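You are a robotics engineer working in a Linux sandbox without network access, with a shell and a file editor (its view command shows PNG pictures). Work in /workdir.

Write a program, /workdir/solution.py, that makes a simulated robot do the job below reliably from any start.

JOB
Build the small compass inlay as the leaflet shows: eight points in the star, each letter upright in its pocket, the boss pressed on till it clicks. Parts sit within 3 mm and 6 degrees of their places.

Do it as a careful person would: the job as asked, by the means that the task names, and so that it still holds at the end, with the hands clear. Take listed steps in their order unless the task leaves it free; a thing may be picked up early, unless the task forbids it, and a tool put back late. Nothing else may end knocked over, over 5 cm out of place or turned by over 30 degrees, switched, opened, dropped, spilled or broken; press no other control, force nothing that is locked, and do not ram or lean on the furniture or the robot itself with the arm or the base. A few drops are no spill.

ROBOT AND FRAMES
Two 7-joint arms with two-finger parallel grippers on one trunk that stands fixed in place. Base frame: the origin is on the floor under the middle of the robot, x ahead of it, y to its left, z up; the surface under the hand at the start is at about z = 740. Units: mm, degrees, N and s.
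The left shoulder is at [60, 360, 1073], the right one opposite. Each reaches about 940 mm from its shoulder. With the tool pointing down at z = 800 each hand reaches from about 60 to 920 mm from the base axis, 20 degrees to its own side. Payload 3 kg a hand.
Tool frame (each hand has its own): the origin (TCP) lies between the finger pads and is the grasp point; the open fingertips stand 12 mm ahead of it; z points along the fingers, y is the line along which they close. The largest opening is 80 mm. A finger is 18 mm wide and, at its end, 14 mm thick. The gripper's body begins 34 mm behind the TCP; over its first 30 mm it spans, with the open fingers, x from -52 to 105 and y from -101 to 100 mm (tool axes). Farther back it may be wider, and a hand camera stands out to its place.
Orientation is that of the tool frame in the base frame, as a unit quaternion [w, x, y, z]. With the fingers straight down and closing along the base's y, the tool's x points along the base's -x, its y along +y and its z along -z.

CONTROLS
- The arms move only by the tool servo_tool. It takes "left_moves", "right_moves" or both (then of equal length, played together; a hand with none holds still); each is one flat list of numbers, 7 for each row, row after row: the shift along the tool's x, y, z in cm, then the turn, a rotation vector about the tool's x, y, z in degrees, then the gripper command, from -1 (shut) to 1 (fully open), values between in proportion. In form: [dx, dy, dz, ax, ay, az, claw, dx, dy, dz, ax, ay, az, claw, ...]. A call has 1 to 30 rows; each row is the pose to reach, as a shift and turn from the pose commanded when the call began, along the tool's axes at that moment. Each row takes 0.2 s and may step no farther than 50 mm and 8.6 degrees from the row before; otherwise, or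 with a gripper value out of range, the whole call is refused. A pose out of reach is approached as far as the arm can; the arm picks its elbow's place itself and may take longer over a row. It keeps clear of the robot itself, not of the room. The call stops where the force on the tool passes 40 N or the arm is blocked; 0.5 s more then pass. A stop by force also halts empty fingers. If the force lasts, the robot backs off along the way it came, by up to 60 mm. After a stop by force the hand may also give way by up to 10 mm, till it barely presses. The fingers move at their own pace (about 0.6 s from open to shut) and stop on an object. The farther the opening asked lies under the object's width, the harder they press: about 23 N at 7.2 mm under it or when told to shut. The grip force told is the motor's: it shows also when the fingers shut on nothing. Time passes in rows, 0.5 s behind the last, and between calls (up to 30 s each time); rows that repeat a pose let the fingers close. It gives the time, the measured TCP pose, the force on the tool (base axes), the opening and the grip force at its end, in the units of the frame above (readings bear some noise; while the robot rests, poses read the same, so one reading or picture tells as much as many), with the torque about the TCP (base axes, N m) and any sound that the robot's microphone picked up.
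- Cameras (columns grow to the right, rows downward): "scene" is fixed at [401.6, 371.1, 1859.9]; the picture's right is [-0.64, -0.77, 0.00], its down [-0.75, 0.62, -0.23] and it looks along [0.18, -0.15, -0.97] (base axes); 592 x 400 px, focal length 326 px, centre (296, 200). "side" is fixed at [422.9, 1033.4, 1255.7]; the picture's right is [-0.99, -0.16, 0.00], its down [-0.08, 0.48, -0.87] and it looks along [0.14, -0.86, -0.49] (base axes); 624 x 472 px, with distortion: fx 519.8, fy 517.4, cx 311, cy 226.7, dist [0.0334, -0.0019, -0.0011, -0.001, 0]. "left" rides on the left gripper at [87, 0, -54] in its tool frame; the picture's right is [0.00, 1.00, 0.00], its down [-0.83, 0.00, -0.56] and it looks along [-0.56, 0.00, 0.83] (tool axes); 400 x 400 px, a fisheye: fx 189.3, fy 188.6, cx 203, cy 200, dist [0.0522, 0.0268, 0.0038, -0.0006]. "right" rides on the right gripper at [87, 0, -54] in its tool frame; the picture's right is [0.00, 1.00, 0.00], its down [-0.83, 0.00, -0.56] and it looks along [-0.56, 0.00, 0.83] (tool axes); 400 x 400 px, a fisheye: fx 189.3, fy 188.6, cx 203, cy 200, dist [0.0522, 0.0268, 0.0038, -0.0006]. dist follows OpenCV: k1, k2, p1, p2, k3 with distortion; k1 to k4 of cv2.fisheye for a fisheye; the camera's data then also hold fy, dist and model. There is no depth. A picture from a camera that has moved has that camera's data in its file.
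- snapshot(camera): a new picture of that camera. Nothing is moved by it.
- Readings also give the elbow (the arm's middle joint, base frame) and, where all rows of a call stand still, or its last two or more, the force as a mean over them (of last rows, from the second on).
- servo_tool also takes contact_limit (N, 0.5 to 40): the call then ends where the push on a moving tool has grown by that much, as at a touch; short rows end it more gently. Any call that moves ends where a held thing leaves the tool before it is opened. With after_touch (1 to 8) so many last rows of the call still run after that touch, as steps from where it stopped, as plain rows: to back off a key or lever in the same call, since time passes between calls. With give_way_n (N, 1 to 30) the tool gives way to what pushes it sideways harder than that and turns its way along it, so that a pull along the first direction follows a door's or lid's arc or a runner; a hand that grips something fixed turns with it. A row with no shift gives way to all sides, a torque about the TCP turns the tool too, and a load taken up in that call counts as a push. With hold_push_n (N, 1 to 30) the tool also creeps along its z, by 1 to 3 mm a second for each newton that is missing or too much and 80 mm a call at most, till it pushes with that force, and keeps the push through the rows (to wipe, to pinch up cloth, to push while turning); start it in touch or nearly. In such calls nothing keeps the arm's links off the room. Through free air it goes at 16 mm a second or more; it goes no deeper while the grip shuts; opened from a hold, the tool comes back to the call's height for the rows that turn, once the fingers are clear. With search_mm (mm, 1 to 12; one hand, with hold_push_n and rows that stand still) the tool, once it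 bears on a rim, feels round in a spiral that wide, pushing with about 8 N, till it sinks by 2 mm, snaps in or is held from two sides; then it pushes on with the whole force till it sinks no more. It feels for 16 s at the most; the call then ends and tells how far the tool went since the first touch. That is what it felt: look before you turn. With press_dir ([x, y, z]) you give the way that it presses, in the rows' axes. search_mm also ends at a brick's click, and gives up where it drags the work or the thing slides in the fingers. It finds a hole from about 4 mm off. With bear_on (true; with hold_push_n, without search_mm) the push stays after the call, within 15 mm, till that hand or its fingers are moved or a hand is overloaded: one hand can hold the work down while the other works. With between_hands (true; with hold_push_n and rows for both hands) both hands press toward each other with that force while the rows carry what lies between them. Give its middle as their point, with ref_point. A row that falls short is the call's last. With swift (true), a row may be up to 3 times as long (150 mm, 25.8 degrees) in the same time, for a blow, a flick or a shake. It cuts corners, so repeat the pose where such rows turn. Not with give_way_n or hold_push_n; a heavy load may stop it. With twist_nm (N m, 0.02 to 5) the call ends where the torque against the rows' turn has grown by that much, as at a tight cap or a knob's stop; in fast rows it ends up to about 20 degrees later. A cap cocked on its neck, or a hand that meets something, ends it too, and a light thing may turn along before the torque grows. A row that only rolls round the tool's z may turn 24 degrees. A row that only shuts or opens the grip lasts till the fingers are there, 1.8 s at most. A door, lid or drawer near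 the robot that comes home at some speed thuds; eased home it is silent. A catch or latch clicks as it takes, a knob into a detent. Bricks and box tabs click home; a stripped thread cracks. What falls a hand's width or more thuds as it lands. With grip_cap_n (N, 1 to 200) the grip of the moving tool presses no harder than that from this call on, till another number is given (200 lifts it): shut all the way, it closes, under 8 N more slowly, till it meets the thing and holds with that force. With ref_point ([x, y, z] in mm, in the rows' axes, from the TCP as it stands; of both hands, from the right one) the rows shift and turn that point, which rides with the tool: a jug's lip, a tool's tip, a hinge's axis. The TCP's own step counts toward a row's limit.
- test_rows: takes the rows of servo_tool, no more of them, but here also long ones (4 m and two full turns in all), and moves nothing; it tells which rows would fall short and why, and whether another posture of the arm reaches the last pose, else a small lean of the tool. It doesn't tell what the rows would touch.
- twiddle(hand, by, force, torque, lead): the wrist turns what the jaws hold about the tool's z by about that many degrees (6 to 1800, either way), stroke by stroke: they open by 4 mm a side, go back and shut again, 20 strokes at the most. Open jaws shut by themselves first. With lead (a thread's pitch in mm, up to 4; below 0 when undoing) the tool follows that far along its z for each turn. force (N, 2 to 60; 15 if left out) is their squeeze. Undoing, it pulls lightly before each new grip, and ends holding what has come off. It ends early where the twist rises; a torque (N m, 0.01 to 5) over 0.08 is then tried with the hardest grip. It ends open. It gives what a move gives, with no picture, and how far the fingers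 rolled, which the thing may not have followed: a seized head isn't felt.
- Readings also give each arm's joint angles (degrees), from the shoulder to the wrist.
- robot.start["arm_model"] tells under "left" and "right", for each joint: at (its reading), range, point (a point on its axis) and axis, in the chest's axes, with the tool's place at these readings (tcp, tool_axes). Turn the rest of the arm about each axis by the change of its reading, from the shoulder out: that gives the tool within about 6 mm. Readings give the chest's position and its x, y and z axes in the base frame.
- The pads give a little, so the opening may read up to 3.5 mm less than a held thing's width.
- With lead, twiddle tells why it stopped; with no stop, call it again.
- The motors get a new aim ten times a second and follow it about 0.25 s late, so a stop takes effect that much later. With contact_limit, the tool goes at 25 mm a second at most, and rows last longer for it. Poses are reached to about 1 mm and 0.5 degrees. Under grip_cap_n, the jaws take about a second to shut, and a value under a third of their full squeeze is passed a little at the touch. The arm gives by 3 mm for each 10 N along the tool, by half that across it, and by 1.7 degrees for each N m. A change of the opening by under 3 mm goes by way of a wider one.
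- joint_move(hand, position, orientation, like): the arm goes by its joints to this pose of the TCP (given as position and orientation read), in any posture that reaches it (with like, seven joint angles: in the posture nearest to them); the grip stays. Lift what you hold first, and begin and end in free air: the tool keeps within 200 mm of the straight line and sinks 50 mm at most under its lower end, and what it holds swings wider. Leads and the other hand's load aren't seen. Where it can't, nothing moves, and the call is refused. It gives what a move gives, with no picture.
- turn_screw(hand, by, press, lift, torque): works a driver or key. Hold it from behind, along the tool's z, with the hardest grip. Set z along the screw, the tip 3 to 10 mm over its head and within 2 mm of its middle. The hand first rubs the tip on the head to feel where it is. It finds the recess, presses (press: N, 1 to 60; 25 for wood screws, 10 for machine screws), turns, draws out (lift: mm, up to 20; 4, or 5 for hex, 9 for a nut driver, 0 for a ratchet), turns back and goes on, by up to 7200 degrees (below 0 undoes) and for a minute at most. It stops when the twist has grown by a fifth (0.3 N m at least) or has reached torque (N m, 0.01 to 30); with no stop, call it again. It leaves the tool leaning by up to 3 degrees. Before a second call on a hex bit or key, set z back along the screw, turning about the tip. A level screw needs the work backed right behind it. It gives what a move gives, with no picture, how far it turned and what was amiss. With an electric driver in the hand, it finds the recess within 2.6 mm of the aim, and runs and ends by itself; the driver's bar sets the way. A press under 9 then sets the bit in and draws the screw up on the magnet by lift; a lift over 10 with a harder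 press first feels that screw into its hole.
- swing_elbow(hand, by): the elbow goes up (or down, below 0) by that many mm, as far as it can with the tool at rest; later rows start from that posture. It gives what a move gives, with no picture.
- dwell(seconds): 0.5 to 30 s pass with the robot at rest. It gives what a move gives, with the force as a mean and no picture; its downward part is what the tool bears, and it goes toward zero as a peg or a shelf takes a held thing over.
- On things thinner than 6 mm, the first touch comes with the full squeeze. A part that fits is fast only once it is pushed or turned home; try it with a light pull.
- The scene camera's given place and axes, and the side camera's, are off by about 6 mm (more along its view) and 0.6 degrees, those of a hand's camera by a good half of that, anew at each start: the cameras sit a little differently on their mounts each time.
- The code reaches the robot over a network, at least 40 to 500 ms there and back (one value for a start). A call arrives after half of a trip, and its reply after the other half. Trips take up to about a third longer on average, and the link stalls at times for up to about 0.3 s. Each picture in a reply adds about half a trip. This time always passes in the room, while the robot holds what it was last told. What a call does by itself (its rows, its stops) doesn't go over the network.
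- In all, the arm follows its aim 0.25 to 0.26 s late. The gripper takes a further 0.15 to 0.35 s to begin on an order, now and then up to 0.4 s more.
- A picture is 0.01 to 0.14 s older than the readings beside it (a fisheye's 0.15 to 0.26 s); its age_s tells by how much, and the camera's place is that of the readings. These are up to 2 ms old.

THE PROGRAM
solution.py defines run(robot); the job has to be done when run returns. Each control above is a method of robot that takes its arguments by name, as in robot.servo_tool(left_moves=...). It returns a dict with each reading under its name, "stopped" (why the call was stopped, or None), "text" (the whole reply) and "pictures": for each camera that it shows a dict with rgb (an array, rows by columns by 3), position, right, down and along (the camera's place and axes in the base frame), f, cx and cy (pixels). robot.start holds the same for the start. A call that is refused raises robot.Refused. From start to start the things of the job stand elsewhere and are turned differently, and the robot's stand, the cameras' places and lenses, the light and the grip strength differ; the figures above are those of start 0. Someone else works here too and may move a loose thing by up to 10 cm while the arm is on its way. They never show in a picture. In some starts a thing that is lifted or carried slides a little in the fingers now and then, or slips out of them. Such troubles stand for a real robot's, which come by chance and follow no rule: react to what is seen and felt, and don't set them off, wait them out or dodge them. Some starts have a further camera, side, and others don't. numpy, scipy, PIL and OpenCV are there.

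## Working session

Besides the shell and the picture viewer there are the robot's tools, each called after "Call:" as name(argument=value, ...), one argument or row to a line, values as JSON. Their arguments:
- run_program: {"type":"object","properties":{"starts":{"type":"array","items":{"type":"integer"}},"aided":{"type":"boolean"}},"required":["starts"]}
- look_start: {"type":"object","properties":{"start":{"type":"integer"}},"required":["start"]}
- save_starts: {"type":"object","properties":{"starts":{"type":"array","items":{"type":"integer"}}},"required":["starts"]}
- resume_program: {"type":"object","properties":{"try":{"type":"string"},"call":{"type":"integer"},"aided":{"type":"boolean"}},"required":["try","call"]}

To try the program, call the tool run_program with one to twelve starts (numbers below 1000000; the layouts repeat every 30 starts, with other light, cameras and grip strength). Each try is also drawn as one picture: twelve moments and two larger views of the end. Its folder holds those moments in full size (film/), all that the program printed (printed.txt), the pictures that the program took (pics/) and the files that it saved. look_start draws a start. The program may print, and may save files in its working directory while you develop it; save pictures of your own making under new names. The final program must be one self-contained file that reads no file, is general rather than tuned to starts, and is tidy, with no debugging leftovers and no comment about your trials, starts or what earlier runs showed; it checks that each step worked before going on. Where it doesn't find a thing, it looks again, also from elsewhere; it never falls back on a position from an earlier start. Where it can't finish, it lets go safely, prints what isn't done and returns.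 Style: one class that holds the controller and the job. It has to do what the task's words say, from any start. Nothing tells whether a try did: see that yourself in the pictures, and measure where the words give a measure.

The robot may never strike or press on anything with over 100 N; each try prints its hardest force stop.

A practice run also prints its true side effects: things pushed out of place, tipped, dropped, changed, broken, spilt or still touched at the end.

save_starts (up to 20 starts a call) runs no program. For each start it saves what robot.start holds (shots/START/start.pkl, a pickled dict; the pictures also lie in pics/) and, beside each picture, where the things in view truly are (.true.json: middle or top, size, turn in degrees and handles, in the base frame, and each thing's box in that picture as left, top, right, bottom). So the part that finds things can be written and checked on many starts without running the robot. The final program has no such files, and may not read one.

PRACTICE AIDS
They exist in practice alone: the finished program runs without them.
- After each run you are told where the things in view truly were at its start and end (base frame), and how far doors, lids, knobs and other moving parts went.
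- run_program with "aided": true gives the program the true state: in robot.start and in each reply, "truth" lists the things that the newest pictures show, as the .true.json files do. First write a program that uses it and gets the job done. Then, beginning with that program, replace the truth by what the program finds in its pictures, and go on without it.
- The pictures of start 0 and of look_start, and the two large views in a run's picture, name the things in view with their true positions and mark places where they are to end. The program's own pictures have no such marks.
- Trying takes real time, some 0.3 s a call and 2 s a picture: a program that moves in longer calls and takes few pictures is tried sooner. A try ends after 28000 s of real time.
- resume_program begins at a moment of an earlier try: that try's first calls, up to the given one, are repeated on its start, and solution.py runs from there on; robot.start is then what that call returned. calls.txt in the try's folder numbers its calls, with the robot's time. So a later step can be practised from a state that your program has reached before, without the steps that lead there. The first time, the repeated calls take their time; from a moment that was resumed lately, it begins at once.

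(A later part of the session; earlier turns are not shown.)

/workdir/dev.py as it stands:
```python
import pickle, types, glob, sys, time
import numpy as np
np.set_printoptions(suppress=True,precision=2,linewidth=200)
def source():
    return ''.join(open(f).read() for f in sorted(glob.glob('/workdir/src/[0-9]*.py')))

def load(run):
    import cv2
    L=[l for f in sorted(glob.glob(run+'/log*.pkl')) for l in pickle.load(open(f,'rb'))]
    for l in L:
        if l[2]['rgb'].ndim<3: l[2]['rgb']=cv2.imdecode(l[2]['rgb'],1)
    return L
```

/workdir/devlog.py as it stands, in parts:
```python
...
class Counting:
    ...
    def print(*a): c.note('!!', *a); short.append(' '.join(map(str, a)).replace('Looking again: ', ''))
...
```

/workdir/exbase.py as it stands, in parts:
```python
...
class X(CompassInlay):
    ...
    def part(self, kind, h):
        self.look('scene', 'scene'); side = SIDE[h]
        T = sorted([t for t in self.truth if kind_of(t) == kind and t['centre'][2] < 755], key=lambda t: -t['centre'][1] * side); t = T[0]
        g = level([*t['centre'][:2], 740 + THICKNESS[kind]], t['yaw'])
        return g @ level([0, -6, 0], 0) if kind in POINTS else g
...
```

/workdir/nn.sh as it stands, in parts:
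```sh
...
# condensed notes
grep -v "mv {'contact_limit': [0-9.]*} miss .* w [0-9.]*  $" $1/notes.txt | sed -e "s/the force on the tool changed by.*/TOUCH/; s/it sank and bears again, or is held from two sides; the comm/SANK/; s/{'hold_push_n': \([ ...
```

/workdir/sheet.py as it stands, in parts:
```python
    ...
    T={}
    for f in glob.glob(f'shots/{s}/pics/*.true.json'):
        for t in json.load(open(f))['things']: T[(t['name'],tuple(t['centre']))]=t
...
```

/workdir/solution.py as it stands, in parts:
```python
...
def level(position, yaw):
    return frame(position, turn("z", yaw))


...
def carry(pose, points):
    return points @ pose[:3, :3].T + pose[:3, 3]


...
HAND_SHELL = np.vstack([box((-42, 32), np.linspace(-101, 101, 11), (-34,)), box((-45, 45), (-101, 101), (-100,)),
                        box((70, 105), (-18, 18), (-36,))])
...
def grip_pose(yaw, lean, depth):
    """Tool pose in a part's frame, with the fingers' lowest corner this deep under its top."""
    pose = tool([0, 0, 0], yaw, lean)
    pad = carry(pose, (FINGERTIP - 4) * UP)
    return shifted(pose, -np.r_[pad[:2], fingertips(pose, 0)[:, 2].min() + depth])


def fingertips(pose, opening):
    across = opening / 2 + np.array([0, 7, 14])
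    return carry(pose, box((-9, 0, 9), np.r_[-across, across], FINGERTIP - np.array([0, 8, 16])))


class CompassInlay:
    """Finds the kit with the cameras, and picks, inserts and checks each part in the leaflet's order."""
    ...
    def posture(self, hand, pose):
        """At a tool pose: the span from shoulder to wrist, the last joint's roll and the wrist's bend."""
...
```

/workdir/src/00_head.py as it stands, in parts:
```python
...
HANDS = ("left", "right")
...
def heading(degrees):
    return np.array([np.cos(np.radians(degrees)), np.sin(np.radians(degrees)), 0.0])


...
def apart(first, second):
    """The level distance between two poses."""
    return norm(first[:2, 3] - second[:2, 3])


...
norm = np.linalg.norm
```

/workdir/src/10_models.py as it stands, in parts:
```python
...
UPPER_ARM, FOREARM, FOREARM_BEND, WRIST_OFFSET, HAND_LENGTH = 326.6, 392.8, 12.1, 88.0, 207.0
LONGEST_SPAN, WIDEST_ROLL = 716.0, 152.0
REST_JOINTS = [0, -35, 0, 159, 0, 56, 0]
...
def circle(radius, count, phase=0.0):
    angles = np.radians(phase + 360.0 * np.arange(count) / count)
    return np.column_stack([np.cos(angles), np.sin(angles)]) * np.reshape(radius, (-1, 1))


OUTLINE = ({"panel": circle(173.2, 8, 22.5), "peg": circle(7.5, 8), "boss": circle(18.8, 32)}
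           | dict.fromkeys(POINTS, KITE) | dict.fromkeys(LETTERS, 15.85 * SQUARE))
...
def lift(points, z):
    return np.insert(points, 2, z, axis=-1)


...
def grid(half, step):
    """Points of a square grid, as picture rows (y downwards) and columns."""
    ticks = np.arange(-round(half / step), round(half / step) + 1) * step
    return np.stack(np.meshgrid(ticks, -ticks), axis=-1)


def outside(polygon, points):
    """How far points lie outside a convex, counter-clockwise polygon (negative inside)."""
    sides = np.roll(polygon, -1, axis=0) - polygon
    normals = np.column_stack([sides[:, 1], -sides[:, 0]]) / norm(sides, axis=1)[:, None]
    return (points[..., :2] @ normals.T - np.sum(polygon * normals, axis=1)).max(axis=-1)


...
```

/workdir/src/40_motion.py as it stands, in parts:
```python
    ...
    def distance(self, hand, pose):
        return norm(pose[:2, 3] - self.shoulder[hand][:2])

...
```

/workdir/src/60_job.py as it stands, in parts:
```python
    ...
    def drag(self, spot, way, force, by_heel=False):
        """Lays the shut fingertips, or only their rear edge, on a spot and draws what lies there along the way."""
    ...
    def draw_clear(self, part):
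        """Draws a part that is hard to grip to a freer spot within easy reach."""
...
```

View /workdir/runs/033_start3006/film.png

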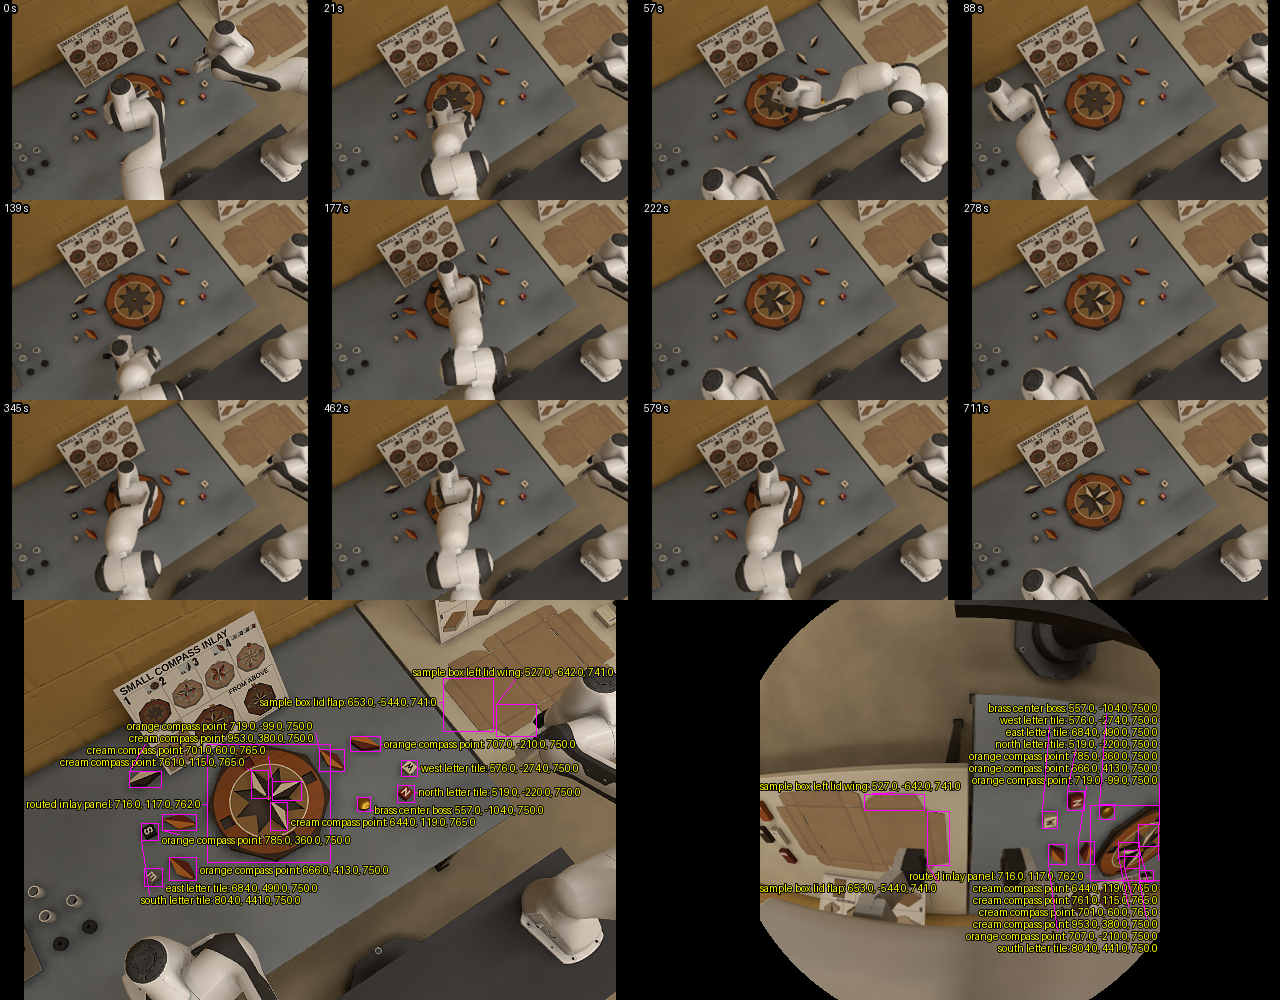

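```bash
cd /workdir; head -5 runs/033_start3006/calls.txt | cut -c1-300; wc -l runs/033_start3006/calls.txt; sed -n 100,190p runs/033_start3006/calls.txt | cut -c1-170; ls runs/033_start3006/pics | grep png | tr '\n' ' '
```

```text
1 1.2 s servo_tool
2 3.9 s joint_move
3 5.2 s servo_tool
4 7.1 s joint_move
5 7.3 s snapshot
286 runs/033_start3006/calls.txt
100 230.1 s snapshot
101 235.4 s servo_tool
102 239.1 s servo_tool
103 239.4 s snapshot
104 242.8 s servo_tool
105 244.0 s servo_tool
106 245.1 s servo_tool
107 246.2 s servo_tool
108 248.4 s servo_tool
109 249.5 s servo_tool
110 252.1 s servo_tool
111 254.4 s servo_tool
112 256.1 s servo_tool
113 262.3 s servo_tool
114 262.6 s snapshot
115 266.7 s servo_tool
116 266.9 s snapshot
117 275.6 s servo_tool
118 278.3 s joint_move
119 284.1 s servo_tool
120 284.3 s snapshot
121 287.6 s servo_tool
122 288.7 s servo_tool
123 290.9 s servo_tool
124 292.0 s servo_tool
125 294.4 s servo_tool
126 294.6 s snapshot
127 300.3 s servo_tool
128 300.5 s snapshot
129 303.5 s servo_tool
130 304.6 s servo_tool
131 305.8 s servo_tool
132 308.1 s servo_tool
133 310.1 s servo_tool
134 310.3 s snapshot
135 312.6 s servo_tool
136 314.1 s servo_tool
137 317.4 s servo_tool
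138 322.2 s joint_move
139 326.2 s servo_tool
140 326.4 s snapshot
141 331.2 s servo_tool
142 331.5 s snapshot
143 335.4 s servo_tool
144 336.4 s servo_tool
145 340.4 s servo_tool
146 340.6 s snapshot
147 344.7 s servo_tool
148 344.9 s snapshot
149 349.2 s servo_tool
150 349.5 s snapshot
151 353.6 s servo_tool
152 353.8 s snapshot
153 360.1 s servo_tool
154 360.3 s snapshot
155 364.5 s servo_tool
156 364.8 s snapshot
157 372.9 s servo_tool
158 373.8 s servo_tool
159 377.8 s servo_tool
160 378.0 s snapshot
161 382.3 s servo_tool
162 382.5 s snapshot
163 386.9 s servo_tool
164 387.1 s snapshot
165 391.2 s servo_tool
166 391.4 s snapshot
167 397.7 s servo_tool
168 397.9 s snapshot
169 402.0 s servo_tool
170 402.3 s snapshot
171 410.4 s servo_tool
172 411.4 s servo_tool
173 415.5 s servo_tool
174 415.8 s snapshot
175 420.1 s servo_tool
176 420.4 s snapshot
177 424.5 s servo_tool
178 424.8 s snapshot
179 429.0 s servo_tool
180 429.2 s snapshot
181 435.7 s servo_tool
182 435.9 s snapshot
183 440.1 s servo_tool
184 440.4 s snapshot
185 448.7 s servo_tool
186 449.6 s servo_tool
187 453.6 s servo_tool
188 453.9 s snapshot
189 458.0 s servo_tool
190 458.2 s snapshot
000_left.png 000_right.png 000_scene.png 000_side.png 006_scene.png 007_left.png 008_right.png 011_left.png 017_left.png 020_left.png 022_left.png 028_right.png 030_right.png 033_right.png 035_right.png 041_left.png 043_left.png 047_left.png 049_left.png 052_left.png 057_right.png 059_right.png 062_right.png 068_left.png 075_left.png 077_left.png 086_left.png 090_left.png 093_left.png 098_right.png 107_right.png 109_right.png 115_right.png 122_left.png 124_left.png 128_left.png 141_left.png 143_left.png 148_right.png 155_right.png 157_right.png 164_right.png 170_left.png 173_left.png 177_left.png 180_left.png 182_left.png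 184_left.png 186_left.png 189_left.png 193_left.png 195_left.png 198_left.png 200_left.png 202_left.png 204_left.png 209_left.png 211_left.png 213_left.png 215_left.png 218_left.png 220_left.png 224_left.png 226_left.png 229_left.png 231_left.png 233_left.png 235_left.png 240_left.png 242_left.png 244_left.png 246_left.png 248_left.png 251_left.png 255_left.png 257_left.png 259_left.png 261_left.png 264_left.png 266_left.png 270_left.png 272_left.png 274_left.png 277_left.png 279_left.png 281_left.png 285_left.png 287_left.png 290_left.png 292_left.png 294_left.png 296_left.png 300_left.png 302_left.png 305_left.png 307_left.png 309_left.png 311_left.png 315_left.png 317_left.png 320_left.png 322_left.png 324_left.png 326_left.png 
```

```bash
cd /workdir; cat mont.py; cat build.py; ls src; cat devlog.py | head -70; python - <<'E'
import json,glob
for f in sorted(glob.glob('runs/033_start3006/pics/*_left.json'))[5:30]:
    d=json.load(open(f)); print(f[-13:-5],[round(x) for x in d['position']], end='; ')
E
sed -n 36,99p runs/033_start3006/calls.txt | tr '\n' ';' | sed 's/servo_tool/sv/g'
```

```text
import sys,cv2,numpy as np
def mont(files,out,cols=3,sc=1.6):
    ims=[]
    for f in files:
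        im=cv2.imread(f) if isinstance(f,str) else f
        im=cv2.resize(im,None,fx=sc,fy=sc,interpolation=cv2.INTER_CUBIC)
        if isinstance(f,str): cv2.putText(im,f.split('/')[-1][:-4],(5,18),0,0.6,(0,255,0),1)
        ims.append(im)
    h=max(i.shape[0] for i in ims); w=max(i.shape[1] for i in ims)
    rows=(len(ims)+cols-1)//cols
    c=np.zeros((rows*h,cols*w,3),np.uint8)
    for k,i in enumerate(ims): c[k//cols*h:k//cols*h+i.shape[0],k%cols*w:k%cols*w+i.shape[1]]=i
    cv2.imwrite(out,c)
if __name__=='__main__':
    mont(sys.argv[4:],sys.argv[1],int(sys.argv[2]),float(sys.argv[3]))
import sys
from dev import source
open('/workdir/solution.py','w').write(source()+''.join(open(f).read() for f in sys.argv[1:]))
00_head.py
10_models.py
20_class.py
30_vision.py
35_find.py
40_motion.py
45_plan.py
50_survey.py
60_job.py
motion_dev.py


import pickle, time, copy, traceback
np.set_printoptions(suppress=True, precision=1, linewidth=200)
_Base = CompassInlay
class Logged(_Base):
    log, notes, cases, calls = [], [], [], 0
    def note(self, *a):
        self.notes.append(f"[{self.calls} {self.reading.get('clock', 0):.0f}s p{len(self.log)}] " + ' '.join(str(x) for x in a))
    def state(self):
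        s = {k: v for k, v in self.__dict__.items() if k not in ('robot', 'reading', 'calls', 'album')}
        s['seated'] = {k: tuple(v) for k, v in s['seated'].items()}
        if s['held']: s['held'] = SimpleNamespace(**dict(vars(s['held']), grip=tuple(s['held'].grip)))
        s['loose'] = [SimpleNamespace(**dict(vars(p), views=[])) for p in s['loose']]
        return copy.deepcopy(s)
    def look(self, camera):
        r = self.robot.snapshot(camera=camera); p = r['pictures'][camera]; self.calls += 1
        tag = '/'.join(f.name for f in traceback.extract_stack()[:-1] if hasattr(_Base, f.name) and f.name not in ('build', 'advance', 'overlook'))
        self.log.append((tag, camera, p, {k: v for k, v in self.reading.items() if k not in ('pictures', 'text')}, r.get('truth'), self.state(), self.calls))
        return dict(self.prepare(camera, p), index=len(self.log) - 1)
    def move(self, hand, *goals, **o):
        try: ok = super().move(hand, *goals, **o)
        finally:
            r = self.reading
            if 'hold_push_n' in o or 'contact_limit' in o or r['stopped'] or r.get('heard'):
                self.note('    mv', {k: v for k, v in o.items() if k in ('contact_limit', 'hold_push_n', 'search_mm')}, 'miss', (self.pose(hand) - goals[-1])[:3, 3], 'F', r[hand + '_force'], 'w', r[hand + '_width'], (r['stopped'] or '').split('): ')[-1][:60], r.get('heard') or '')
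        if not ok and not r['stopped'] and 'hold_push_n' not in o: self.note('    SHORT', (self.pose(hand) - goals[-1])[:3, 3], rotvec(self.pose(hand) @ inv(goals[-1])), self.posture(hand, goals[-1]), r[hand + '_joint angles'])
        return ok
    def fit_mount(self, hand, views, panel):
        p, m = super().fit_mount(hand, views, panel); D = inv(self.nominal_mount[hand]) @ self.mount[hand]
        self.note('cal', hand, p[:3, 3], f'{yaw_of(p):.2f} misfit {m:.2f}', D[:3, 3], rotvec(D), f'table {self.table:.2f}'); return p, m
    def track_panel(self, view, guess):
        old = self.panel; ok = super().track_panel(view, guess); d = inv(old) @ self.panel
        if not ok or norm(d[:2, 3]) > 1 or abs(yaw_of(d)) > .5: self.note('   panel', ok, d[:2, 3], f'{yaw_of(d):.1f} s{self.sup:.2f}')
        return ok
    def fit(self, *a):
        p, self.sup = super().fit(*a); return p, self.sup
    def track_held(self, view):
        old = self.held.pose
        try: super().track_held(view)
        finally: self.note('   held', (self.held.pose - old)[:3, 3], rotvec(self.held.pose @ inv(old)), f's{self.sup:.2f}')
    def adopt(self, found):
        before = list(self.loose); super().adopt(found)
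        if found: self.note('stock', ' '.join(f"{p.kind[0]}({p.pose[0,3]:.0f},{p.pose[1,3]:.0f}{'' if self.on_table(p) else ' z%.0f t%.0f' % (p.pose[2,3], np.degrees(np.arccos(np.clip(p.pose[2,2], -1, 1))))} {p.doubt:.2f})" for p in self.loose if not any(p is q for q in before)), 'lacking', [k for k in KINDS if self.lacking(k)])
    def measure(self, views, place):
        p = super().measure(views, place)
        if p: d = inv(self.panel @ place.pose) @ p.pose; self.note('   meas', place.name, d[:3, 3], rotvec(d), f'{p.doubt:.2f}', '' if self.lies_in(p, place, SNUG) else 'AMISS')
        elif place.name in self.seated: self.note('   meas', place.name, 'NONE')
        return p
    def pick(self, part, grip):
        self.note('PICK', part.kind, part.pose[:3, 3], tuple(grip[:3]), f'{grip.depth:.1f}'); super().pick(part, grip)
        self.note('   got', (inv(self.held.pose) - grip_pose(*grip[1:]))[:3, 3], rotvec(self.held.pose @ grip_pose(*grip[1:])), f's{self.sup:.2f}', self.reading[grip.hand + '_width'])
    def insert(self, place): self.note(' INSERT', place.name); super().insert(place)
    def set_down(self, rest): self.note(' SET DOWN', rest[:3, 3]); super().set_down(rest)
    def drag(self, spot, way, force, *a, **k): self.note(' DRAG', spot[:3, 3], way, force); super().drag(spot, way, force, *a, **k)
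    def find_fallen(self, views, near):
        if self.incomplete():
            self.cases.append(([v['index'] for v in views], [v['index'] for v in self.album], near, self.state()))
            self.note('CASE', len(self.cases) - 1, self.cases[-1][:2], [(t['name'][:7], t['centre'], t['tilt']) for t in {str(t['centre']): t for v in views for t in self.log[v['index']][4] or [] if t['name'].split()[-1] in ('point', 'tile', 'boss') and (t['tilt'] > 3 or t['centre'][2] not in (750, 765))}.values()])
        super().find_fallen(views, near)
    def explain(self, views, kind, lump):
        p = super().explain(views, kind, lump); self.note('   lump', kind, len(lump) * 4, carry(p.pose, corners(kind)).mean(0), f't{np.degrees(np.arccos(np.clip(p.pose[2,2], -1, 1))):.0f} s{p.support:.2f} d{p.doubt:.2f}'); return p
    def topple(self, part): self.note(' TOPPLE', part.kind, part.pose[:3, 3], part.pose[2, :3]); super().topple(part)
    def turn_over(self): self.note(' TURN OVER'); super().turn_over()
    def park(self, hand):
        j = self.reading[hand + '_joint angles']; super().park(hand); r = self.reading
        if abs(j[0]) > 100 or r['stopped'] or abs(r[hand + '_joint angles'][2]) > 25: self.note(' PARK', hand, j, '->', r[hand + '_joint angles'], r['stopped'])
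class Counting:
    def __init__(self, robot): self.r = robot
    def __getattr__(self, name): return getattr(self.r, name)
022_left [726, 163, 960]; 041_left [620, 147, 942]; 043_left [734, 197, 944]; 047_left [387, 445, 1014]; 049_left [544, 451, 1013]; 052_left [704, 453, 1012]; 068_left [483, 383, 864]; 075_left [483, 385, 814]; 077_left [572, 154, 873]; 086_left [571, 153, 832]; 090_left [621, 147, 942]; 093_left [733, 198, 942]; 122_left [620, 144, 942]; 124_left [733, 197, 943]; 128_left [896, 319, 893]; 141_left [733, 367, 963]; 143_left [819, 455, 943]; 170_left [620, 146, 941]; 173_left [732, 197, 944]; 177_left [621, 146, 963]; 180_left [733, 197, 942]; 182_left [621, 146, 942]; 184_left [734, 197, 943]; 186_left [620, 146, 941]; 189_left [732, 197, 944]; 36 82.4 s snapshot;37 84.9 s sv;38 85.1 s snapshot;39 87.6 s sv;40 87.8 s snapshot;41 89.9 s sv;42 92.0 s joint_move;43 95.0 s sv;44 95.2 s snapshot;45 97.6 s sv;46 97.9 s snapshot;47 100.3 s sv;48 100.6 s snapshot;49 131.5 s sv;50 133.6 s joint_move;51 138.7 s sv;52 139.0 s snapshot;53 142.5 s sv;54 143.6 s sv;55 145.8 s sv;56 147.0 s sv;57 149.3 s sv;58 149.5 s snapshot;59 154.4 s sv;60 154.6 s snapshot;61 157.7 s sv;62 158.9 s sv;63 160.8 s sv;64 162.7 s sv;65 164.8 s sv;66 166.8 s sv;67 167.1 s snapshot;68 169.4 s sv;69 171.0 s sv;70 172.9 s sv;71 173.2 s snapshot;72 177.2 s sv;73 177.5 s snapshot;74 179.8 s sv;75 182.6 s joint_move;76 187.2 s sv;77 187.4 s snapshot;78 190.7 s sv;79 191.8 s sv;80 193.9 s sv;81 195.1 s sv;82 196.2 s sv;83 197.4 s sv;84 199.8 s sv;85 200.0 s snapshot;86 204.5 s sv;87 204.8 s snapshot;88 207.8 s sv;89 208.9 s sv;90 211.0 s sv;91 212.6 s sv;92 212.8 s snapshot;93 214.9 s sv;94 216.5 s sv;95 219.0 s sv;96 221.6 s joint_move;97 225.5 s sv;98 225.8 s snapshot;99 229.8 s sv;
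```

```bash
cd /workdir; P=runs/033_start3006/pics; python mont.py v/m.png 3 1.05 $P/006_scene.png $P/043_left.png $P/049_left.png $P/052_left.png $P/128_left.png $P/143_left.png; sed -n 70,120p devlog.py; cat dev.py | head -30
```

```text
    def __getattr__(self, name): return getattr(self.r, name)
    def servo_tool(self, **k): self.c.calls += 1; return self.r.servo_tool(**k)
    def joint_move(self, **k):
        self.c.calls += 1
        try: return self.r.joint_move(**k)
        except self.r.Refused as e: self.c.note('REFUSED', e); raise
_print = print
def run(robot):
    global print
    r = Counting(robot); c = r.c = Logged(r); short = []
    def print(*a): c.note('!!', *a); short.append(' '.join(map(str, a)).replace('Looking again: ', ''))
    try: c.build()
    except Exception: c.note(traceback.format_exc()); short.append(traceback.format_exc()[-400:])
    finally:
        open('notes.txt', 'w').write('\n'.join(c.notes) + '\n'); _print(' | '.join(short)[-400:])
        pickle.dump(c.cases, open('cases.pkl', 'wb'))
        for l in c.log: l[2]['rgb'] = cv2.imencode('.png', l[2]['rgb'])[1]
        for i in range(0, len(c.log), 120): pickle.dump(c.log[i:i + 120], open(f'log{i // 120}.pkl', 'wb'))
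import pickle, types, glob, sys, time
import numpy as np
np.set_printoptions(suppress=True,precision=2,linewidth=200)
def source():
    return ''.join(open(f).read() for f in sorted(glob.glob('/workdir/src/[0-9]*.py')))

def load(run):
    import cv2
    L=[l for f in sorted(glob.glob(run+'/log*.pkl')) for l in pickle.load(open(f,'rb'))]
    for l in L:
        if l[2]['rgb'].ndim<3: l[2]['rgb']=cv2.imdecode(l[2]['rgb'],1)
    return L
```

View /workdir/v/m.png

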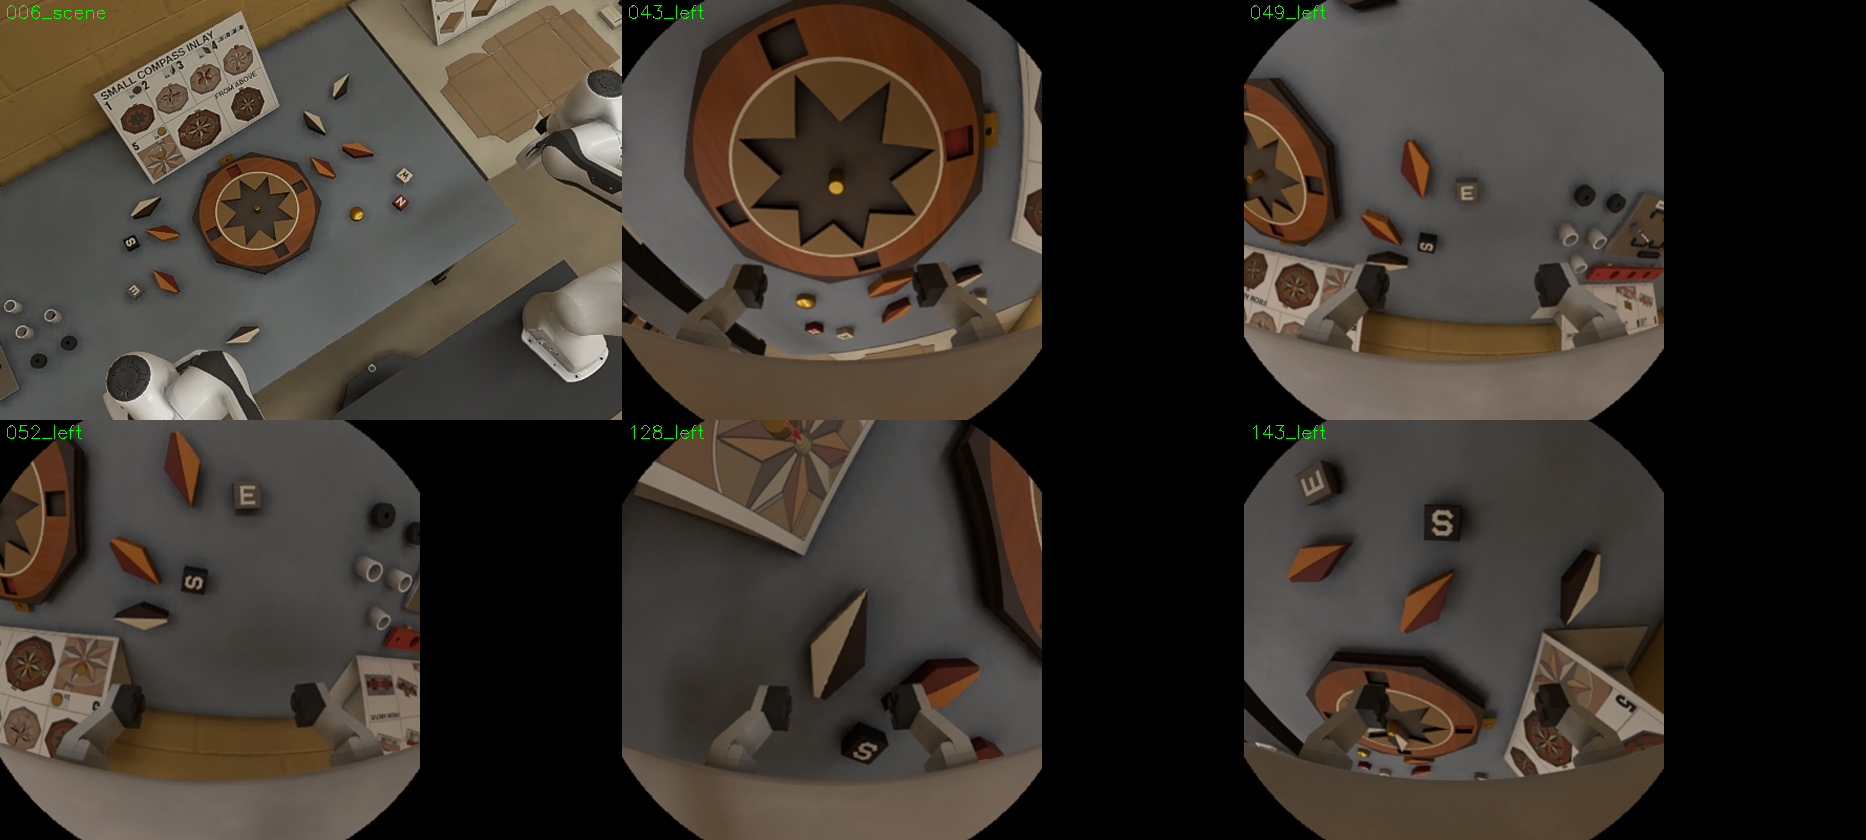

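```bash
cd /workdir; cp -r src src_bak4; cp solution.py solution_v032.py; cat > t46.py <<'E'
import pickle,glob,types,numpy as np
from dev import source
exec(source())
st=pickle.load(open(sorted(glob.glob('shots/*/start.pkl'))[0],'rb'))
c=CompassInlay(types.SimpleNamespace(start=st))
print(c.shoulder)
for lean in (28,34,40,44,48):
    for depth in (0,12):
        ds=[d for d in np.arange(800,920,0.5) if c.posture('left',level([60+d,360,760],0)@grip_pose(0,lean,depth))[0]<=716]
        g=grip_pose(0,lean,0); tips=fingertips(g,0)
        print(lean,depth,max(ds),'heel',round(tips[tips[:,2]<0.5,0].min(),1),'shell',round(carry(g,HAND_SHELL)[:,2].min(),1), 'bend',np.round(c.posture('left',level([60+max(ds),360,760],0)@g),1))
print(st['arm_model']['left']['range'])
E
python t46.py; grep -n "def drag" -A 50 src/60_job.py | head -5; cat ex12.py; cat exbase.py | head -40
```

```text
{'left': array([  60. ,  360.1, 1073. ]), 'right': array([  60. , -359.9, 1073. ])}
131:    def drag(self, spot, way, force, by_heel=False):
132-        """Lays the shut fingertips, or only their rear edge, on a spot and draws what lies there along the way."""
133-        spot = level(spot[:3, 3], azimuth(way) if by_heel else self.bearing(self.hand_for(spot), spot))
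134-        ways = self.grips(LETTERS[0] if by_heel else "boss", spot, GRIP_DEPTH)
135-        if not ways:

_insert2 = Logged.insert
def _ins(self, place):
    if (n := len(self.seated)) in SHOVES:
        x, y, a = SHOVES.pop(n); self.panel = shifted(self.panel, (x, y, 0)) @ level([0, 0, 0], a); self.note('!! SHOVED', n)
    _insert2(self, place)
SHOVES = {1: (-60, 70, 10), 3: (-10, -70, -15), 6: (-20, 12, 3), 8: (-90, 0, 0), 10: (-30, -60, 20)}
Logged.insert = _ins


import pickle
np.set_printoptions(suppress=True, precision=2, linewidth=200)
def kind_of(t):
    for k, v in (('cream','cream'),('orange','orange'),('north','N'),('east','E'),('south','S'),('west','W'),('boss','boss'),('panel','panel')):
        if k in t['name']: return v
def grasps(kind):
    if kind in POINTS: return [67.5, 112.5, 247.5, 292.5]
    return [0, 90, 180, 270]
class X(CompassInlay):
    log = []
    def look(self, camera, tag=''):
        r = self.robot.snapshot(camera=camera); p = r['pictures'][camera]; self.truth = r.get('truth')
        self.log.append((tag, camera, p, {k: v for k, v in self.reading.items() if k not in ('pictures', 'text')}, self.truth))
        return self.prepare(camera, p)
    def say(self, h, tag, ref=None):
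        r = self.reading; p = self.pose(h)[:3, 3]
        print('  ', tag, p if ref is None else (inv(ref) @ self.pose(h))[:3, 3], 'F', r.get(h + '_mean force', r[h + '_force']), 'w', r[h + '_width'], r['stopped'] and r['stopped'][:150], r.get('sound', ''))
    def calibrate(self, h, C):
        s = SIDE[h]; V = []
        for dx, dy, yaw, lean, z in ((20, -50 * s, 0, 0, 900), (-50, 0, -90 * s, 0, 870), (-40, 50 * s, -170 * s, 20, 880), (0, 70 * s, 50 * s, 0, 850)):
            self.move(h, tool([C[0] + dx, C[1] + dy, z], yaw, lean), rest=4); V.append(self.look(h, 'cal'))
        P, sc = self.spot_panel(V[:1], 765); P = self.face_north(V, P)
        self.panel, mis = self.fit_mount(h, V, P); print(h, 'cal', self.panel[:3, 3], yaw_of(self.panel), mis)
    def settle(self, h, goal, tol=0.5):
        for i in range(5):
            self.move(h, goal, rest=1)
            if norm((self.pose(h) - goal)[:3, 3]) < tol: break
        print('   settle', i, (self.pose(h) - goal)[:3, 3], rotvec(self.pose(h) @ inv(goal)))
    def slot(self, name):
        if name in LETTERS: return level([*circle(130, 4, 90)['NWSE'.index(name)], 10], 0)
        if name == 'boss': return level([0, 0, 24], 0)
        return level([0, 0, 10], -45 * name) @ level([0, POINT_RADIUS + 0.9, 0], 0)
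    def pick(self, h, kind, guess, slot, depth, tang=False):
        target = self.panel @ slot
        def cost(a):
            c = 0
            for P in (guess, target):
                span, roll = self.posture(h, P @ tool([0, 0, 5], a)); c += abs(roll + 45) / 100 + 100 * (abs(roll + 45) > 150) + 100 * (span > 714)Traceback (most recent call last):
  File "/workdir/t46.py", line 11, in <module>
    print(lean,depth,max(ds),'heel',round(tips[tips[:,2]<0.5,0].min(),1),'shell',round(carry(g,HAND_SHELL)[:,2].min(),1), 'bend',np.round(c.posture('left',level([60+max(ds),360,760],0)@g),1))
                     ~~~^^^^
ValueError: max() iterable argument is empty
```

```bash
cd /workdir; cat > t46.py <<'E'
import pickle,glob,types,numpy as np
from dev import source
exec(source())
st=pickle.load(open(sorted(glob.glob('shots/*/start.pkl'))[0],'rb'))
c=CompassInlay(types.SimpleNamespace(start=st))
for yaw in (0,180):
  for lean in (0,-10,28,34,40,44,48):
    out=[]
    for depth in (0,12):
        ds=[d for d in np.arange(600,920,0.5) if c.posture('left',level([60+d,360,760],0)@grip_pose(yaw,lean,depth))[0]<=716]
        out.append(max(ds))
    g=grip_pose(yaw,lean,0); tips=fingertips(g,0)
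    print(yaw,lean,out,'heel',tips[tips[:,2]<0.5,0].round(1)[0],'shell',round(carry(g,HAND_SHELL)[:,2].min(),1), 'posture',np.round(c.posture('left',level([60+out[0],360,760],0)@g),1))
print(st['arm_model']['left']['range'])
E
python t46.py
```

```text
0 0 [np.float64(797.5), np.float64(796.0)] heel 9.0 shell 46.3 posture [715.7   0.   65. ]
0 -10 [np.float64(831.0), np.float64(829.0)] heel -8.2 shell 30.9 posture [715.6   0.   53.6]
0 28 [np.float64(688.5), np.float64(687.0)] heel 6.1 shell 25.4 posture [715.7   0.   85.3]
0 34 [np.float64(664.0), np.float64(663.0)] heel 5.2 shell 19.9 posture [715.6   0.   79.7]
0 40 [np.float64(640.0), np.float64(638.5)] heel 4.3 shell 14.3 posture [715.8   0.   74. ]
0 44 [np.float64(624.0), np.float64(622.5)] heel 3.7 shell 10.4 posture [715.7   0.   70.5]
0 48 [np.float64(608.5), np.float64(606.5)] heel 3.0 shell 6.5 posture [715.8   0.   66.9]
180 0 [np.float64(797.5), np.float64(796.0)] heel -9.0 shell 46.3 posture [ 715.7 -180.    65. ]
180 -10 [np.float64(760.5), np.float64(759.0)] heel 8.2 shell 30.9 posture [ 715.7 -180.    76.2]
180 28 [np.float64(877.0), np.float64(874.5)] heel -6.1 shell 25.4 posture [ 715.5 -180.    31.9]
180 34 [np.float64(887.5), np.float64(884.0)] heel -5.2 shell 19.9 posture [ 716.  -180.    24.6]
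180 40 [np.float64(894.5), np.float64(890.5)] heel -4.3 shell 14.3 posture [ 716.  -180.    16.9]
180 44 [np.float64(897.0), np.float64(893.5)] heel -3.7 shell 10.4 posture [ 715.7 -180.    11.5]
180 48 [np.float64(898.5), np.float64(894.5)] heel -3.0 shell 6.5 posture [ 715.9 -180.     6.4]
[[-164.0, 164.0], [-99.0, 99.0], [-164.0, 164.0], [6.0, 174.0], [-164.0, 164.0], [-33.0, 179.0], [-209.0, 119.0]]
```

```bash
cd /workdir; cat > t47.py <<'E'
import json,glob,numpy as np
from dev import source
exec(source())
lay={}
for d in glob.glob('shots/*'):
    n=int(d.split('/')[-1].replace('start',''))%30
    for f in glob.glob(d+'/pics/*.true.json'):
        T=json.load(open(f)); T=T if isinstance(T,list) else T.get('things',T)
        for t in T:
            if t['name'].split()[-1] in('point','tile','boss'):
                c=t.get('centre',t.get('middle')); lay.setdefault(n,{})[(round(c[0]),round(c[1]))]=t['name'].split()[-1]
print(len(lay),np.mean([len(v) for v in lay.values()]))
rng=np.random.default_rng(0); res=[]
for n,v in lay.items():
    for (x,y),k in v.items():
        for _ in range(100):
            p=np.array([x,y])+heading(rng.uniform(0,360))[:2]*rng.uniform(50,100)
            d=min(norm(p-(60,s*360)) for s in(1,-1))
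            o=OUTLINE[{'point':'cream','tile':'N','boss':'boss'}[k]]
            g=grid(50,2); g=g[outside(o,g)<-7]
            res.append((d>890, d-(g@heading(rng.uniform(0,360))[:2]).max()>890))
print(np.mean(res,0), max(min(norm(np.subtract(p,(60,s*360))) for s in (1,-1)) for v in lay.values() for p in v))
E
python t47.py; sed -n 160,180p src/60_job.py
```

```text
30 13.0
[0.03 0.02] 885.304467400905

    def draw_clear(self, part):
        """Draws a part that is hard to grip to a freer spot within easy reach."""
        self.forget(part)
        face, obstacles = upper_face(part.kind, part.pose), self.obstacles(part.pose)

        def merit(way):
            lane = face[:3, 3] + np.linspace(0.3, 1, 4)[:, None] * way
            gaps = [outside(outline, carry(inverse, lane)) for outline, inverse, _ in obstacles]
            gaps = np.min(gaps + [self.leaflet_gap(lane)], axis=0)
            distance = min(self.distance(hand, shifted(face, way)) for hand in HANDS)
            return np.minimum(gaps, 60).mean() - max(distance - 770, 420 - distance, 0) / 2 - norm(way) / 20

        self.drawn.append(face)
        self.drag(face, max(lift(np.vstack([circle(50, 16), circle(100, 16)]), 0), key=merit), 4)
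        self.search(self.aim[self.hand])

    # ------------------------------------------------------------------ the job

    def inspect(self, places):
        """Looks at these places from two sides and presses home what lies nearly right; returns the pictures."""
```

```bash
cd /workdir; python - <<'E'
p='src/60_job.py'; s=open(p).read()
old='''        self.drawn.append(face)
        self.drag(face, max(lift(np.vstack([circle(50, 16), circle(100, 16)]), 0), key=merit), 4)
'''
new='''        self.drawn.append(face)
        ways = lift(np.vstack([circle(50, 16), circle(100, 16)]), 0)
        self.drag(self.purchase(part.kind, face), max(ways, key=merit), 4)
'''
assert old in s; s=s.replace(old,new)
old='''    def draw_clear(self, part):
'''
new='''    def purchase(self, kind, face):
        """The spot to press on to draw a part: the middle of its upper face or, if that is too far, its near side."""
        def cost(spot):
            return apart(spot, face) + 10 * max(min(self.distance(hand, spot) for hand in HANDS) - FARTHEST_TOUCH, 0)

        points = grid(50, 1)
        return min((face @ level([x, y, 0], 0) for x, y in points[outside(OUTLINE[kind], points) < -7]), key=cost)

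'''+old
assert s.count(old)==1; s=s.replace(old,new); open(p,'w').write(s)
p='src/10_models.py'; s=open(p).read()
old='LONGEST_SPAN, WIDEST_ROLL = 716.0, 152.0'
assert old in s; s=s.replace(old,'LONGEST_SPAN, WIDEST_ROLL, FARTHEST_TOUCH = 716.0, 152.0, 884.0'); open(p,'w').write(s)
E
python build.py devlog.py; grep -h -B2 -iE "passed 40|over 40|40 N|force on" runs/02[5-8]*/notes.txt | cut -c1-190 | head -30; grep -h " mv " runs/02[5-8]*/notes.txt | sed -e 's/.* w [0-9.]* //' | cut -c1-40 | sed 's/[0-9.]\+/N/g' | sort | uniq -c | sort -rn | head
```

```text
[11 22s p4]     mv {'contact_limit': 3.0} miss [-2.6  0.2 15.1] F [0.2, 0.4, -0.8] w 0.0 the force on the tool changed by as much as was asked; the c 
--
[87 240s p30]     mv {'contact_limit': 4.0} miss [ 1.4 -0.1 -0.1] F [0.6, -0.2, -0.1] w 37.8  
[91 246s p30]     mv {'contact_limit': 3.0} miss [ 1.3 -0.4 -0.5] F [0.0, 0.3, -1.2] w 37.8  
[92 248s p30]     mv {'contact_limit': 2.0} miss [ 2.5 -0.7 -0.4] F [-0.3, -1.3, -0.3] w 37.8 the force on the tool changed by as much as was asked; the c 
--
[114 293s p36]     mv {'contact_limit': 4.0} miss [ 0.3  0.1 -0.7] F [0.2, -0.3, -1.0] w 37.7  
[116 297s p36]     mv {'contact_limit': 3.0} miss [0.  0.4 0.6] F [0.1, 0.1, -0.4] w 37.7  
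[117 298s p36]     mv {'contact_limit': 2.0} miss [-0.4 -2.5  0.1] F [0.1, -2.1, -0.1] w 37.7 the force on the tool changed by as much as was asked; the c 
--
[136 339s p42]     mv {'contact_limit': 4.0} miss [-0.4  1.2 -0.6] F [0.8, 0.9, -0.6] w 38.0  
[139 344s p42]     mv {'contact_limit': 3.0} miss [-0.  -0.1  0.7] F [-0.5, 0.8, -0.4] w 38.0  
[140 346s p42]     mv {'contact_limit': 2.0} miss [-0.4  0.5 -0.5] F [0.4, -1.0, -0.6] w 38.0 the force on the tool changed by as much as was asked; the c 
--
[162 392s p48]     mv {'contact_limit': 4.0} miss [-0.1  1.7 -0. ] F [-0.5, 0.8, -1.0] w 37.9  
[164 396s p48]     mv {'contact_limit': 3.0} miss [ 0.2 -0.6 -0.1] F [-0.2, -0.1, 0.1] w 37.9  
[165 398s p48]     mv {'contact_limit': 2.0} miss [ 0.7  2.1 -0.6] F [-0.3, 0.4, 0.2] w 37.9 the force on the tool changed by as much as was asked; the c 
--
[182 431s p54]    held [ 0.4 -0.1 -0. ] [-0.  -0.  -0.3] s0.91
[183 434s p54]     mv {'contact_limit': 4.0} miss [ 0.7  0.4 -0.1] F [-0.8, 0.3, -0.7] w 37.4  
[185 438s p54]     mv {'contact_limit': 3.0} miss [0.9 0.3 6.3] F [0.2, -0.7, 0.9] w 37.4 the force on the tool changed by as much as was asked; the c 
--
[205 480s p60]    held [-0.1 -0.4 -0. ] [ 0.  -0.   0.1] s0.76
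[206 482s p60]     mv {'contact_limit': 4.0} miss [0.1 0.1 1. ] F [-0.1, -0.2, -0.7] w 37.8  
[210 489s p60]     mv {'contact_limit': 3.0} miss [ 0.4 -0.6  6.9] F [0.5, 0.7, 0.5] w 37.8 the force on the tool changed by as much as was asked; the c 
--
[231 539s p66]    held [ 0.7  0.6 -0. ] [-0.   0.   0.6] s0.80
[232 542s p66]     mv {'contact_limit': 4.0} miss [ 0.9 -0.9 -0.2] F [0.7, 0.0, -0.3] w 37.8  
[234 546s p66]     mv {'contact_limit': 3.0} miss [-0.2 -0.2  7.2] F [-0.1, 0.1, 0.2] w 37.8 the force on the tool changed by as much as was asked; the c 
--
    592  
    165 the force on the tool changed by as much
     53 it sank and bears again, or is held from
      6 the held thing left the tool; the comman
      3 the force on the tool passed its limit a
```

Call:
run_program(
  starts=[3006],
)

```text
start 3006: the program ran to its end; ended at 1140 s after 479 calls; force stops 0; side effects: none; picture: runs/034_start3006/film.png
truly, at the start (base frame, mm): routed inlay panel middle [716.0, 117.0, 762.0], turned -92.0 degrees; cream compass point middle [441.0, 317.0, 750.0], turned -8.0 degrees; cream compass point middle [906.0, -286.0, 750.0], turned -152.0 degrees; cream compass point middle [843.0, -154.0, 750.0], turned 99.0 degrees; cream compass point middle [872.0, 362.0, 750.0], turned -174.0 degrees; orange compass point middle [719.0, -99.0, 750.0], turned -73.0 degrees; orange compass point middle [666.0, 413.0, 750.0], turned -72.0 degrees; orange compass point middle [707.0, -210.0, 750.0], turned 132.0 degrees; orange compass point middle [785.0, 360.0, 750.0], turned -40.0 degrees; north letter tile middle [519.0, -220.0, 750.0], turned -167.0 degrees; east letter tile middle [684.0, 490.0, 750.0], turned 103.0 degrees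; south letter tile middle [804.0, 441.0, 750.0], turned 177.0 degrees; west letter tile middle [576.0, -274.0, 750.0], turned 13.0 degrees; brass center boss middle [557.0, -104.0, 750.0], turned 43.0 degrees
truly, at the end (base frame, mm): routed inlay panel middle [716.0, 117.0, 762.0], turned -92.0 degrees; cream compass point middle [645.0, 120.0, 765.0], turned 88.0 degrees; cream compass point middle [759.0, 116.0, 765.0], turned -93.0 degrees; cream compass point middle [701.0, 60.0, 765.0], turned 178.0 degrees; cream compass point middle [704.0, 176.0, 765.0], turned -2.0 degrees; orange compass point middle [660.0, 78.0, 765.0], turned 133.0 degrees; orange compass point middle [663.0, 160.0, 765.0], turned 44.0 degrees; orange compass point middle [742.0, 76.0, 765.0], turned -137.0 degrees; orange compass point middle [744.0, 157.0, 765.0], turned -48.0 degrees; north letter tile middle [832.0, 113.0, 765.0], turned -92.0 degrees; east letter tile middle [697.0, -13.0, 765.0], turned -92.0 degrees; south letter tile middle [572.0, 121.0, 765.0], turned -92.0 degrees; west letter tile middle [707.0, 247.0, 765.0], turned -92.0 degrees; brass center boss middle [702.0, 117.0, 785.0], turned -47.0 degrees; sample box left lid wing middle [527.0, -642.0, 741.0], turned to 0.0 degrees (shut 90.0, open 0.0); sample box lid flap middle [653.0, -544.0, 741.0], turned to 0.0 degrees (shut 90.0, open 0.0)
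truly, parts that move: sample box lid flap turns from 90 (shut) to 0 (open) degrees: 0 at the start, 0 to 0 on the way, 0 at the end; sample box left lid wing turns from 90 (shut) to 0 (open) degrees: 0 at the start, 0 to 0 on the way, 0 at the end; sample box right lid wing turns from 90 (shut) to 0 (open) degrees: 0 at the start, 0 to 0 on the way, 0 at the end
the orange part left the fingers. | the W part left the fingers. | The compass is built.
```

```bash
cd /workdir; grep -h -B3 -A1 "passed its limit" runs/0[12]*/notes.txt | cut -c1-150 | grep -v "^--" | tail -40; grep -c "passed its limit" runs/0[12]*/notes.txt | grep -v ":0"
```

```text
[396 775s p98]    held [ 0.3 -0.  -0. ] [0.  0.  0.1] s0.90
[397 778s p98]     mv {'contact_limit': 4.0} miss [-0.6  0.9  0.3] F [-0.4, 0.0, -0.6] w 31.0  
[401 782s p98]     mv {'contact_limit': 3.0} miss [0.2 0.2 6.6] F [-0.2, 0.2, 0.0] w 31.0 the force on the tool changed by as much as was asked; the c
[402 784s p98]     mv {'hold_push_n': 8, 'search_mm': 4} miss [-1.4  0.2 -7.4] F [-1.7, -0.4, 0.7] w 31.0 the force on the tool passed its limit at 40
[409 794s p101]    meas letter N [ 0.5  0.3 -0.8] [-0.   0.  -0.1] 0.16 
[354 732s p94]    held [-0.1  0.  -0. ] [-0.1 -0.   0.2] s0.86
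[355 735s p94]     mv {'contact_limit': 4.0} miss [-0.5  1.   0.7] F [0.1, 0.7, 0.1] w 31.3  
[359 740s p94]     mv {'contact_limit': 3.0} miss [ 0.2 -0.1  5.6] F [0.0, -0.2, 0.6] w 31.3 the force on the tool changed by as much as was asked; th
[360 742s p94]     mv {'hold_push_n': 8, 'search_mm': 4} miss [-1.2 -0.5 -6.1] F [0.6, 0.8, -0.1] w 31.3 the force on the tool passed its limit at 40 
[361 742s p95]    panel False [-0. -0.] 0.0 s0.71
[85 179s p28]    held [0.2 0.6 0. ] [-0.  -0.   0.1] s0.78
[86 182s p28]     mv {'contact_limit': 4.0} miss [-1.2 -0.6 -1.5] F [-0.2, -0.2, -0.9] w 37.9  
[90 187s p28]     mv {'contact_limit': 3.0} miss [-0.4 -1.4  6. ] F [0.1, 0.3, -0.6] w 37.9 the force on the tool changed by as much as was asked; the
[91 192s p28]     mv {'hold_push_n': 8, 'search_mm': 4} miss [ 0.7  0.7 -7.9] F [-0.2, -0.2, 1.9] w 37.9 the force on the tool passed its limit at 40 
[92 193s p28]     mv {'contact_limit': 2.0} miss [ 6.3 -0.6 -1.9] F [-0.2, 1.5, 0.6] w 37.9 the force on the tool changed by as much as was asked; the
[297 613s p79]    held [-0.1  0.  -0. ] [-0.  -0.   0.1] s0.92
[298 616s p79]     mv {'contact_limit': 4.0} miss [ 0.8 -0.3 -1.1] F [0.1, -0.5, -0.8] w 31.2  
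[302 621s p79]     mv {'contact_limit': 3.0} miss [0.1 0.  5.5] F [2.0, 0.1, -0.5] w 31.2 the force on the tool changed by as much as was asked; the c
[303 624s p79]     mv {'hold_push_n': 8, 'search_mm': 4} miss [ 0.3  0.6 -6.1] F [-0.8, -1.4, 0.4] w 31.2 the force on the tool passed its limit at 40
[310 637s p82]    meas letter N [ 0.1 -0.   0.2] [ 0.  -0.   0.3] 0.22 
[317 656s p82]     mv {'contact_limit': 4.0} miss [-1.6  0.1 -0.8] F [0.5, -0.2, -0.1] w 31.0  
[320 660s p82]     mv {'contact_limit': 3.0} miss [-0.6 -1.1  6.6] F [-0.2, -0.4, 1.7] w 31.0 the force on the tool changed by as much as was asked; t
[321 668s p82]     mv {'hold_push_n': 8, 'search_mm': 4} miss [ 0.4 -0.1 -6.6] F [1.0, 1.6, -1.4] w 31.0 it sank and bears again, or is held from two 
[323 670s p83]     mv {} miss [-0.1 -1.3  2. ] F [-1.4, -0.8, 1.3] w 41.9 the force on the tool passed its limit at 40 N (the readings 
[328 678s p85]    meas letter E [ 0.1  0.4 -0.1] [-0.   0.  -0.1] 0.15 
[72 159s p25]     mv {'contact_limit': 4.0} miss [ 1.2  0.3 -1.2] F [-0.2, -0.3, 0.0] w 0.0  
[74 162s p25]     mv {'contact_limit': 3.0} miss [ 0.8 -0.2  4.2] F [0.3, -0.4, -0.3] w 0.0 the force on the tool changed by as much as was asked; the
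[75 164s p25]     mv {'hold_push_n': 25} miss [0. 0. 0.] F [-8.2, 3.8, 25.8] w 0.0  
[76 165s p25]     mv {'hold_push_n': 25} miss [ 56.6 -23.4   0. ] F [-0.2, 0.3, -0.3] w 0.0 the force on the tool passed its limit at 40 N (the readin
[79 170s p25] !! SHOVED [-60.  25.   0.]
[300 607s p76]     mv {'contact_limit': 4.0} miss [-0.4  0.6  0.6] F [0.2, 0.9, -0.5] w 0.1  
[304 612s p76]     mv {'contact_limit': 3.0} miss [-0.5 -0.   4.1] F [-0.3, 1.0, -0.1] w 0.1 the force on the tool changed by as much as was asked; th
[305 614s p76]     mv {'hold_push_n': 25} miss [0.2 0.1 0. ] F [-12.7, -6.4, 26.8] w 0.1  
[306 619s p76]     mv {'hold_push_n': 25} miss [ 1.6 18.7 -0.1] F [-1.4, -0.1, 2.7] w 0.1 the force on the tool passed its limit at 40 N (the readings
[309 625s p76] !! SHOVED [  0. -70.   0.]
runs/014_start54/notes.txt:1
runs/016_start72/notes.txt:1
runs/027_start78/notes.txt:1
runs/027_start80/notes.txt:1
runs/027_start83/notes.txt:1
runs/029_start59/notes.txt:2
```

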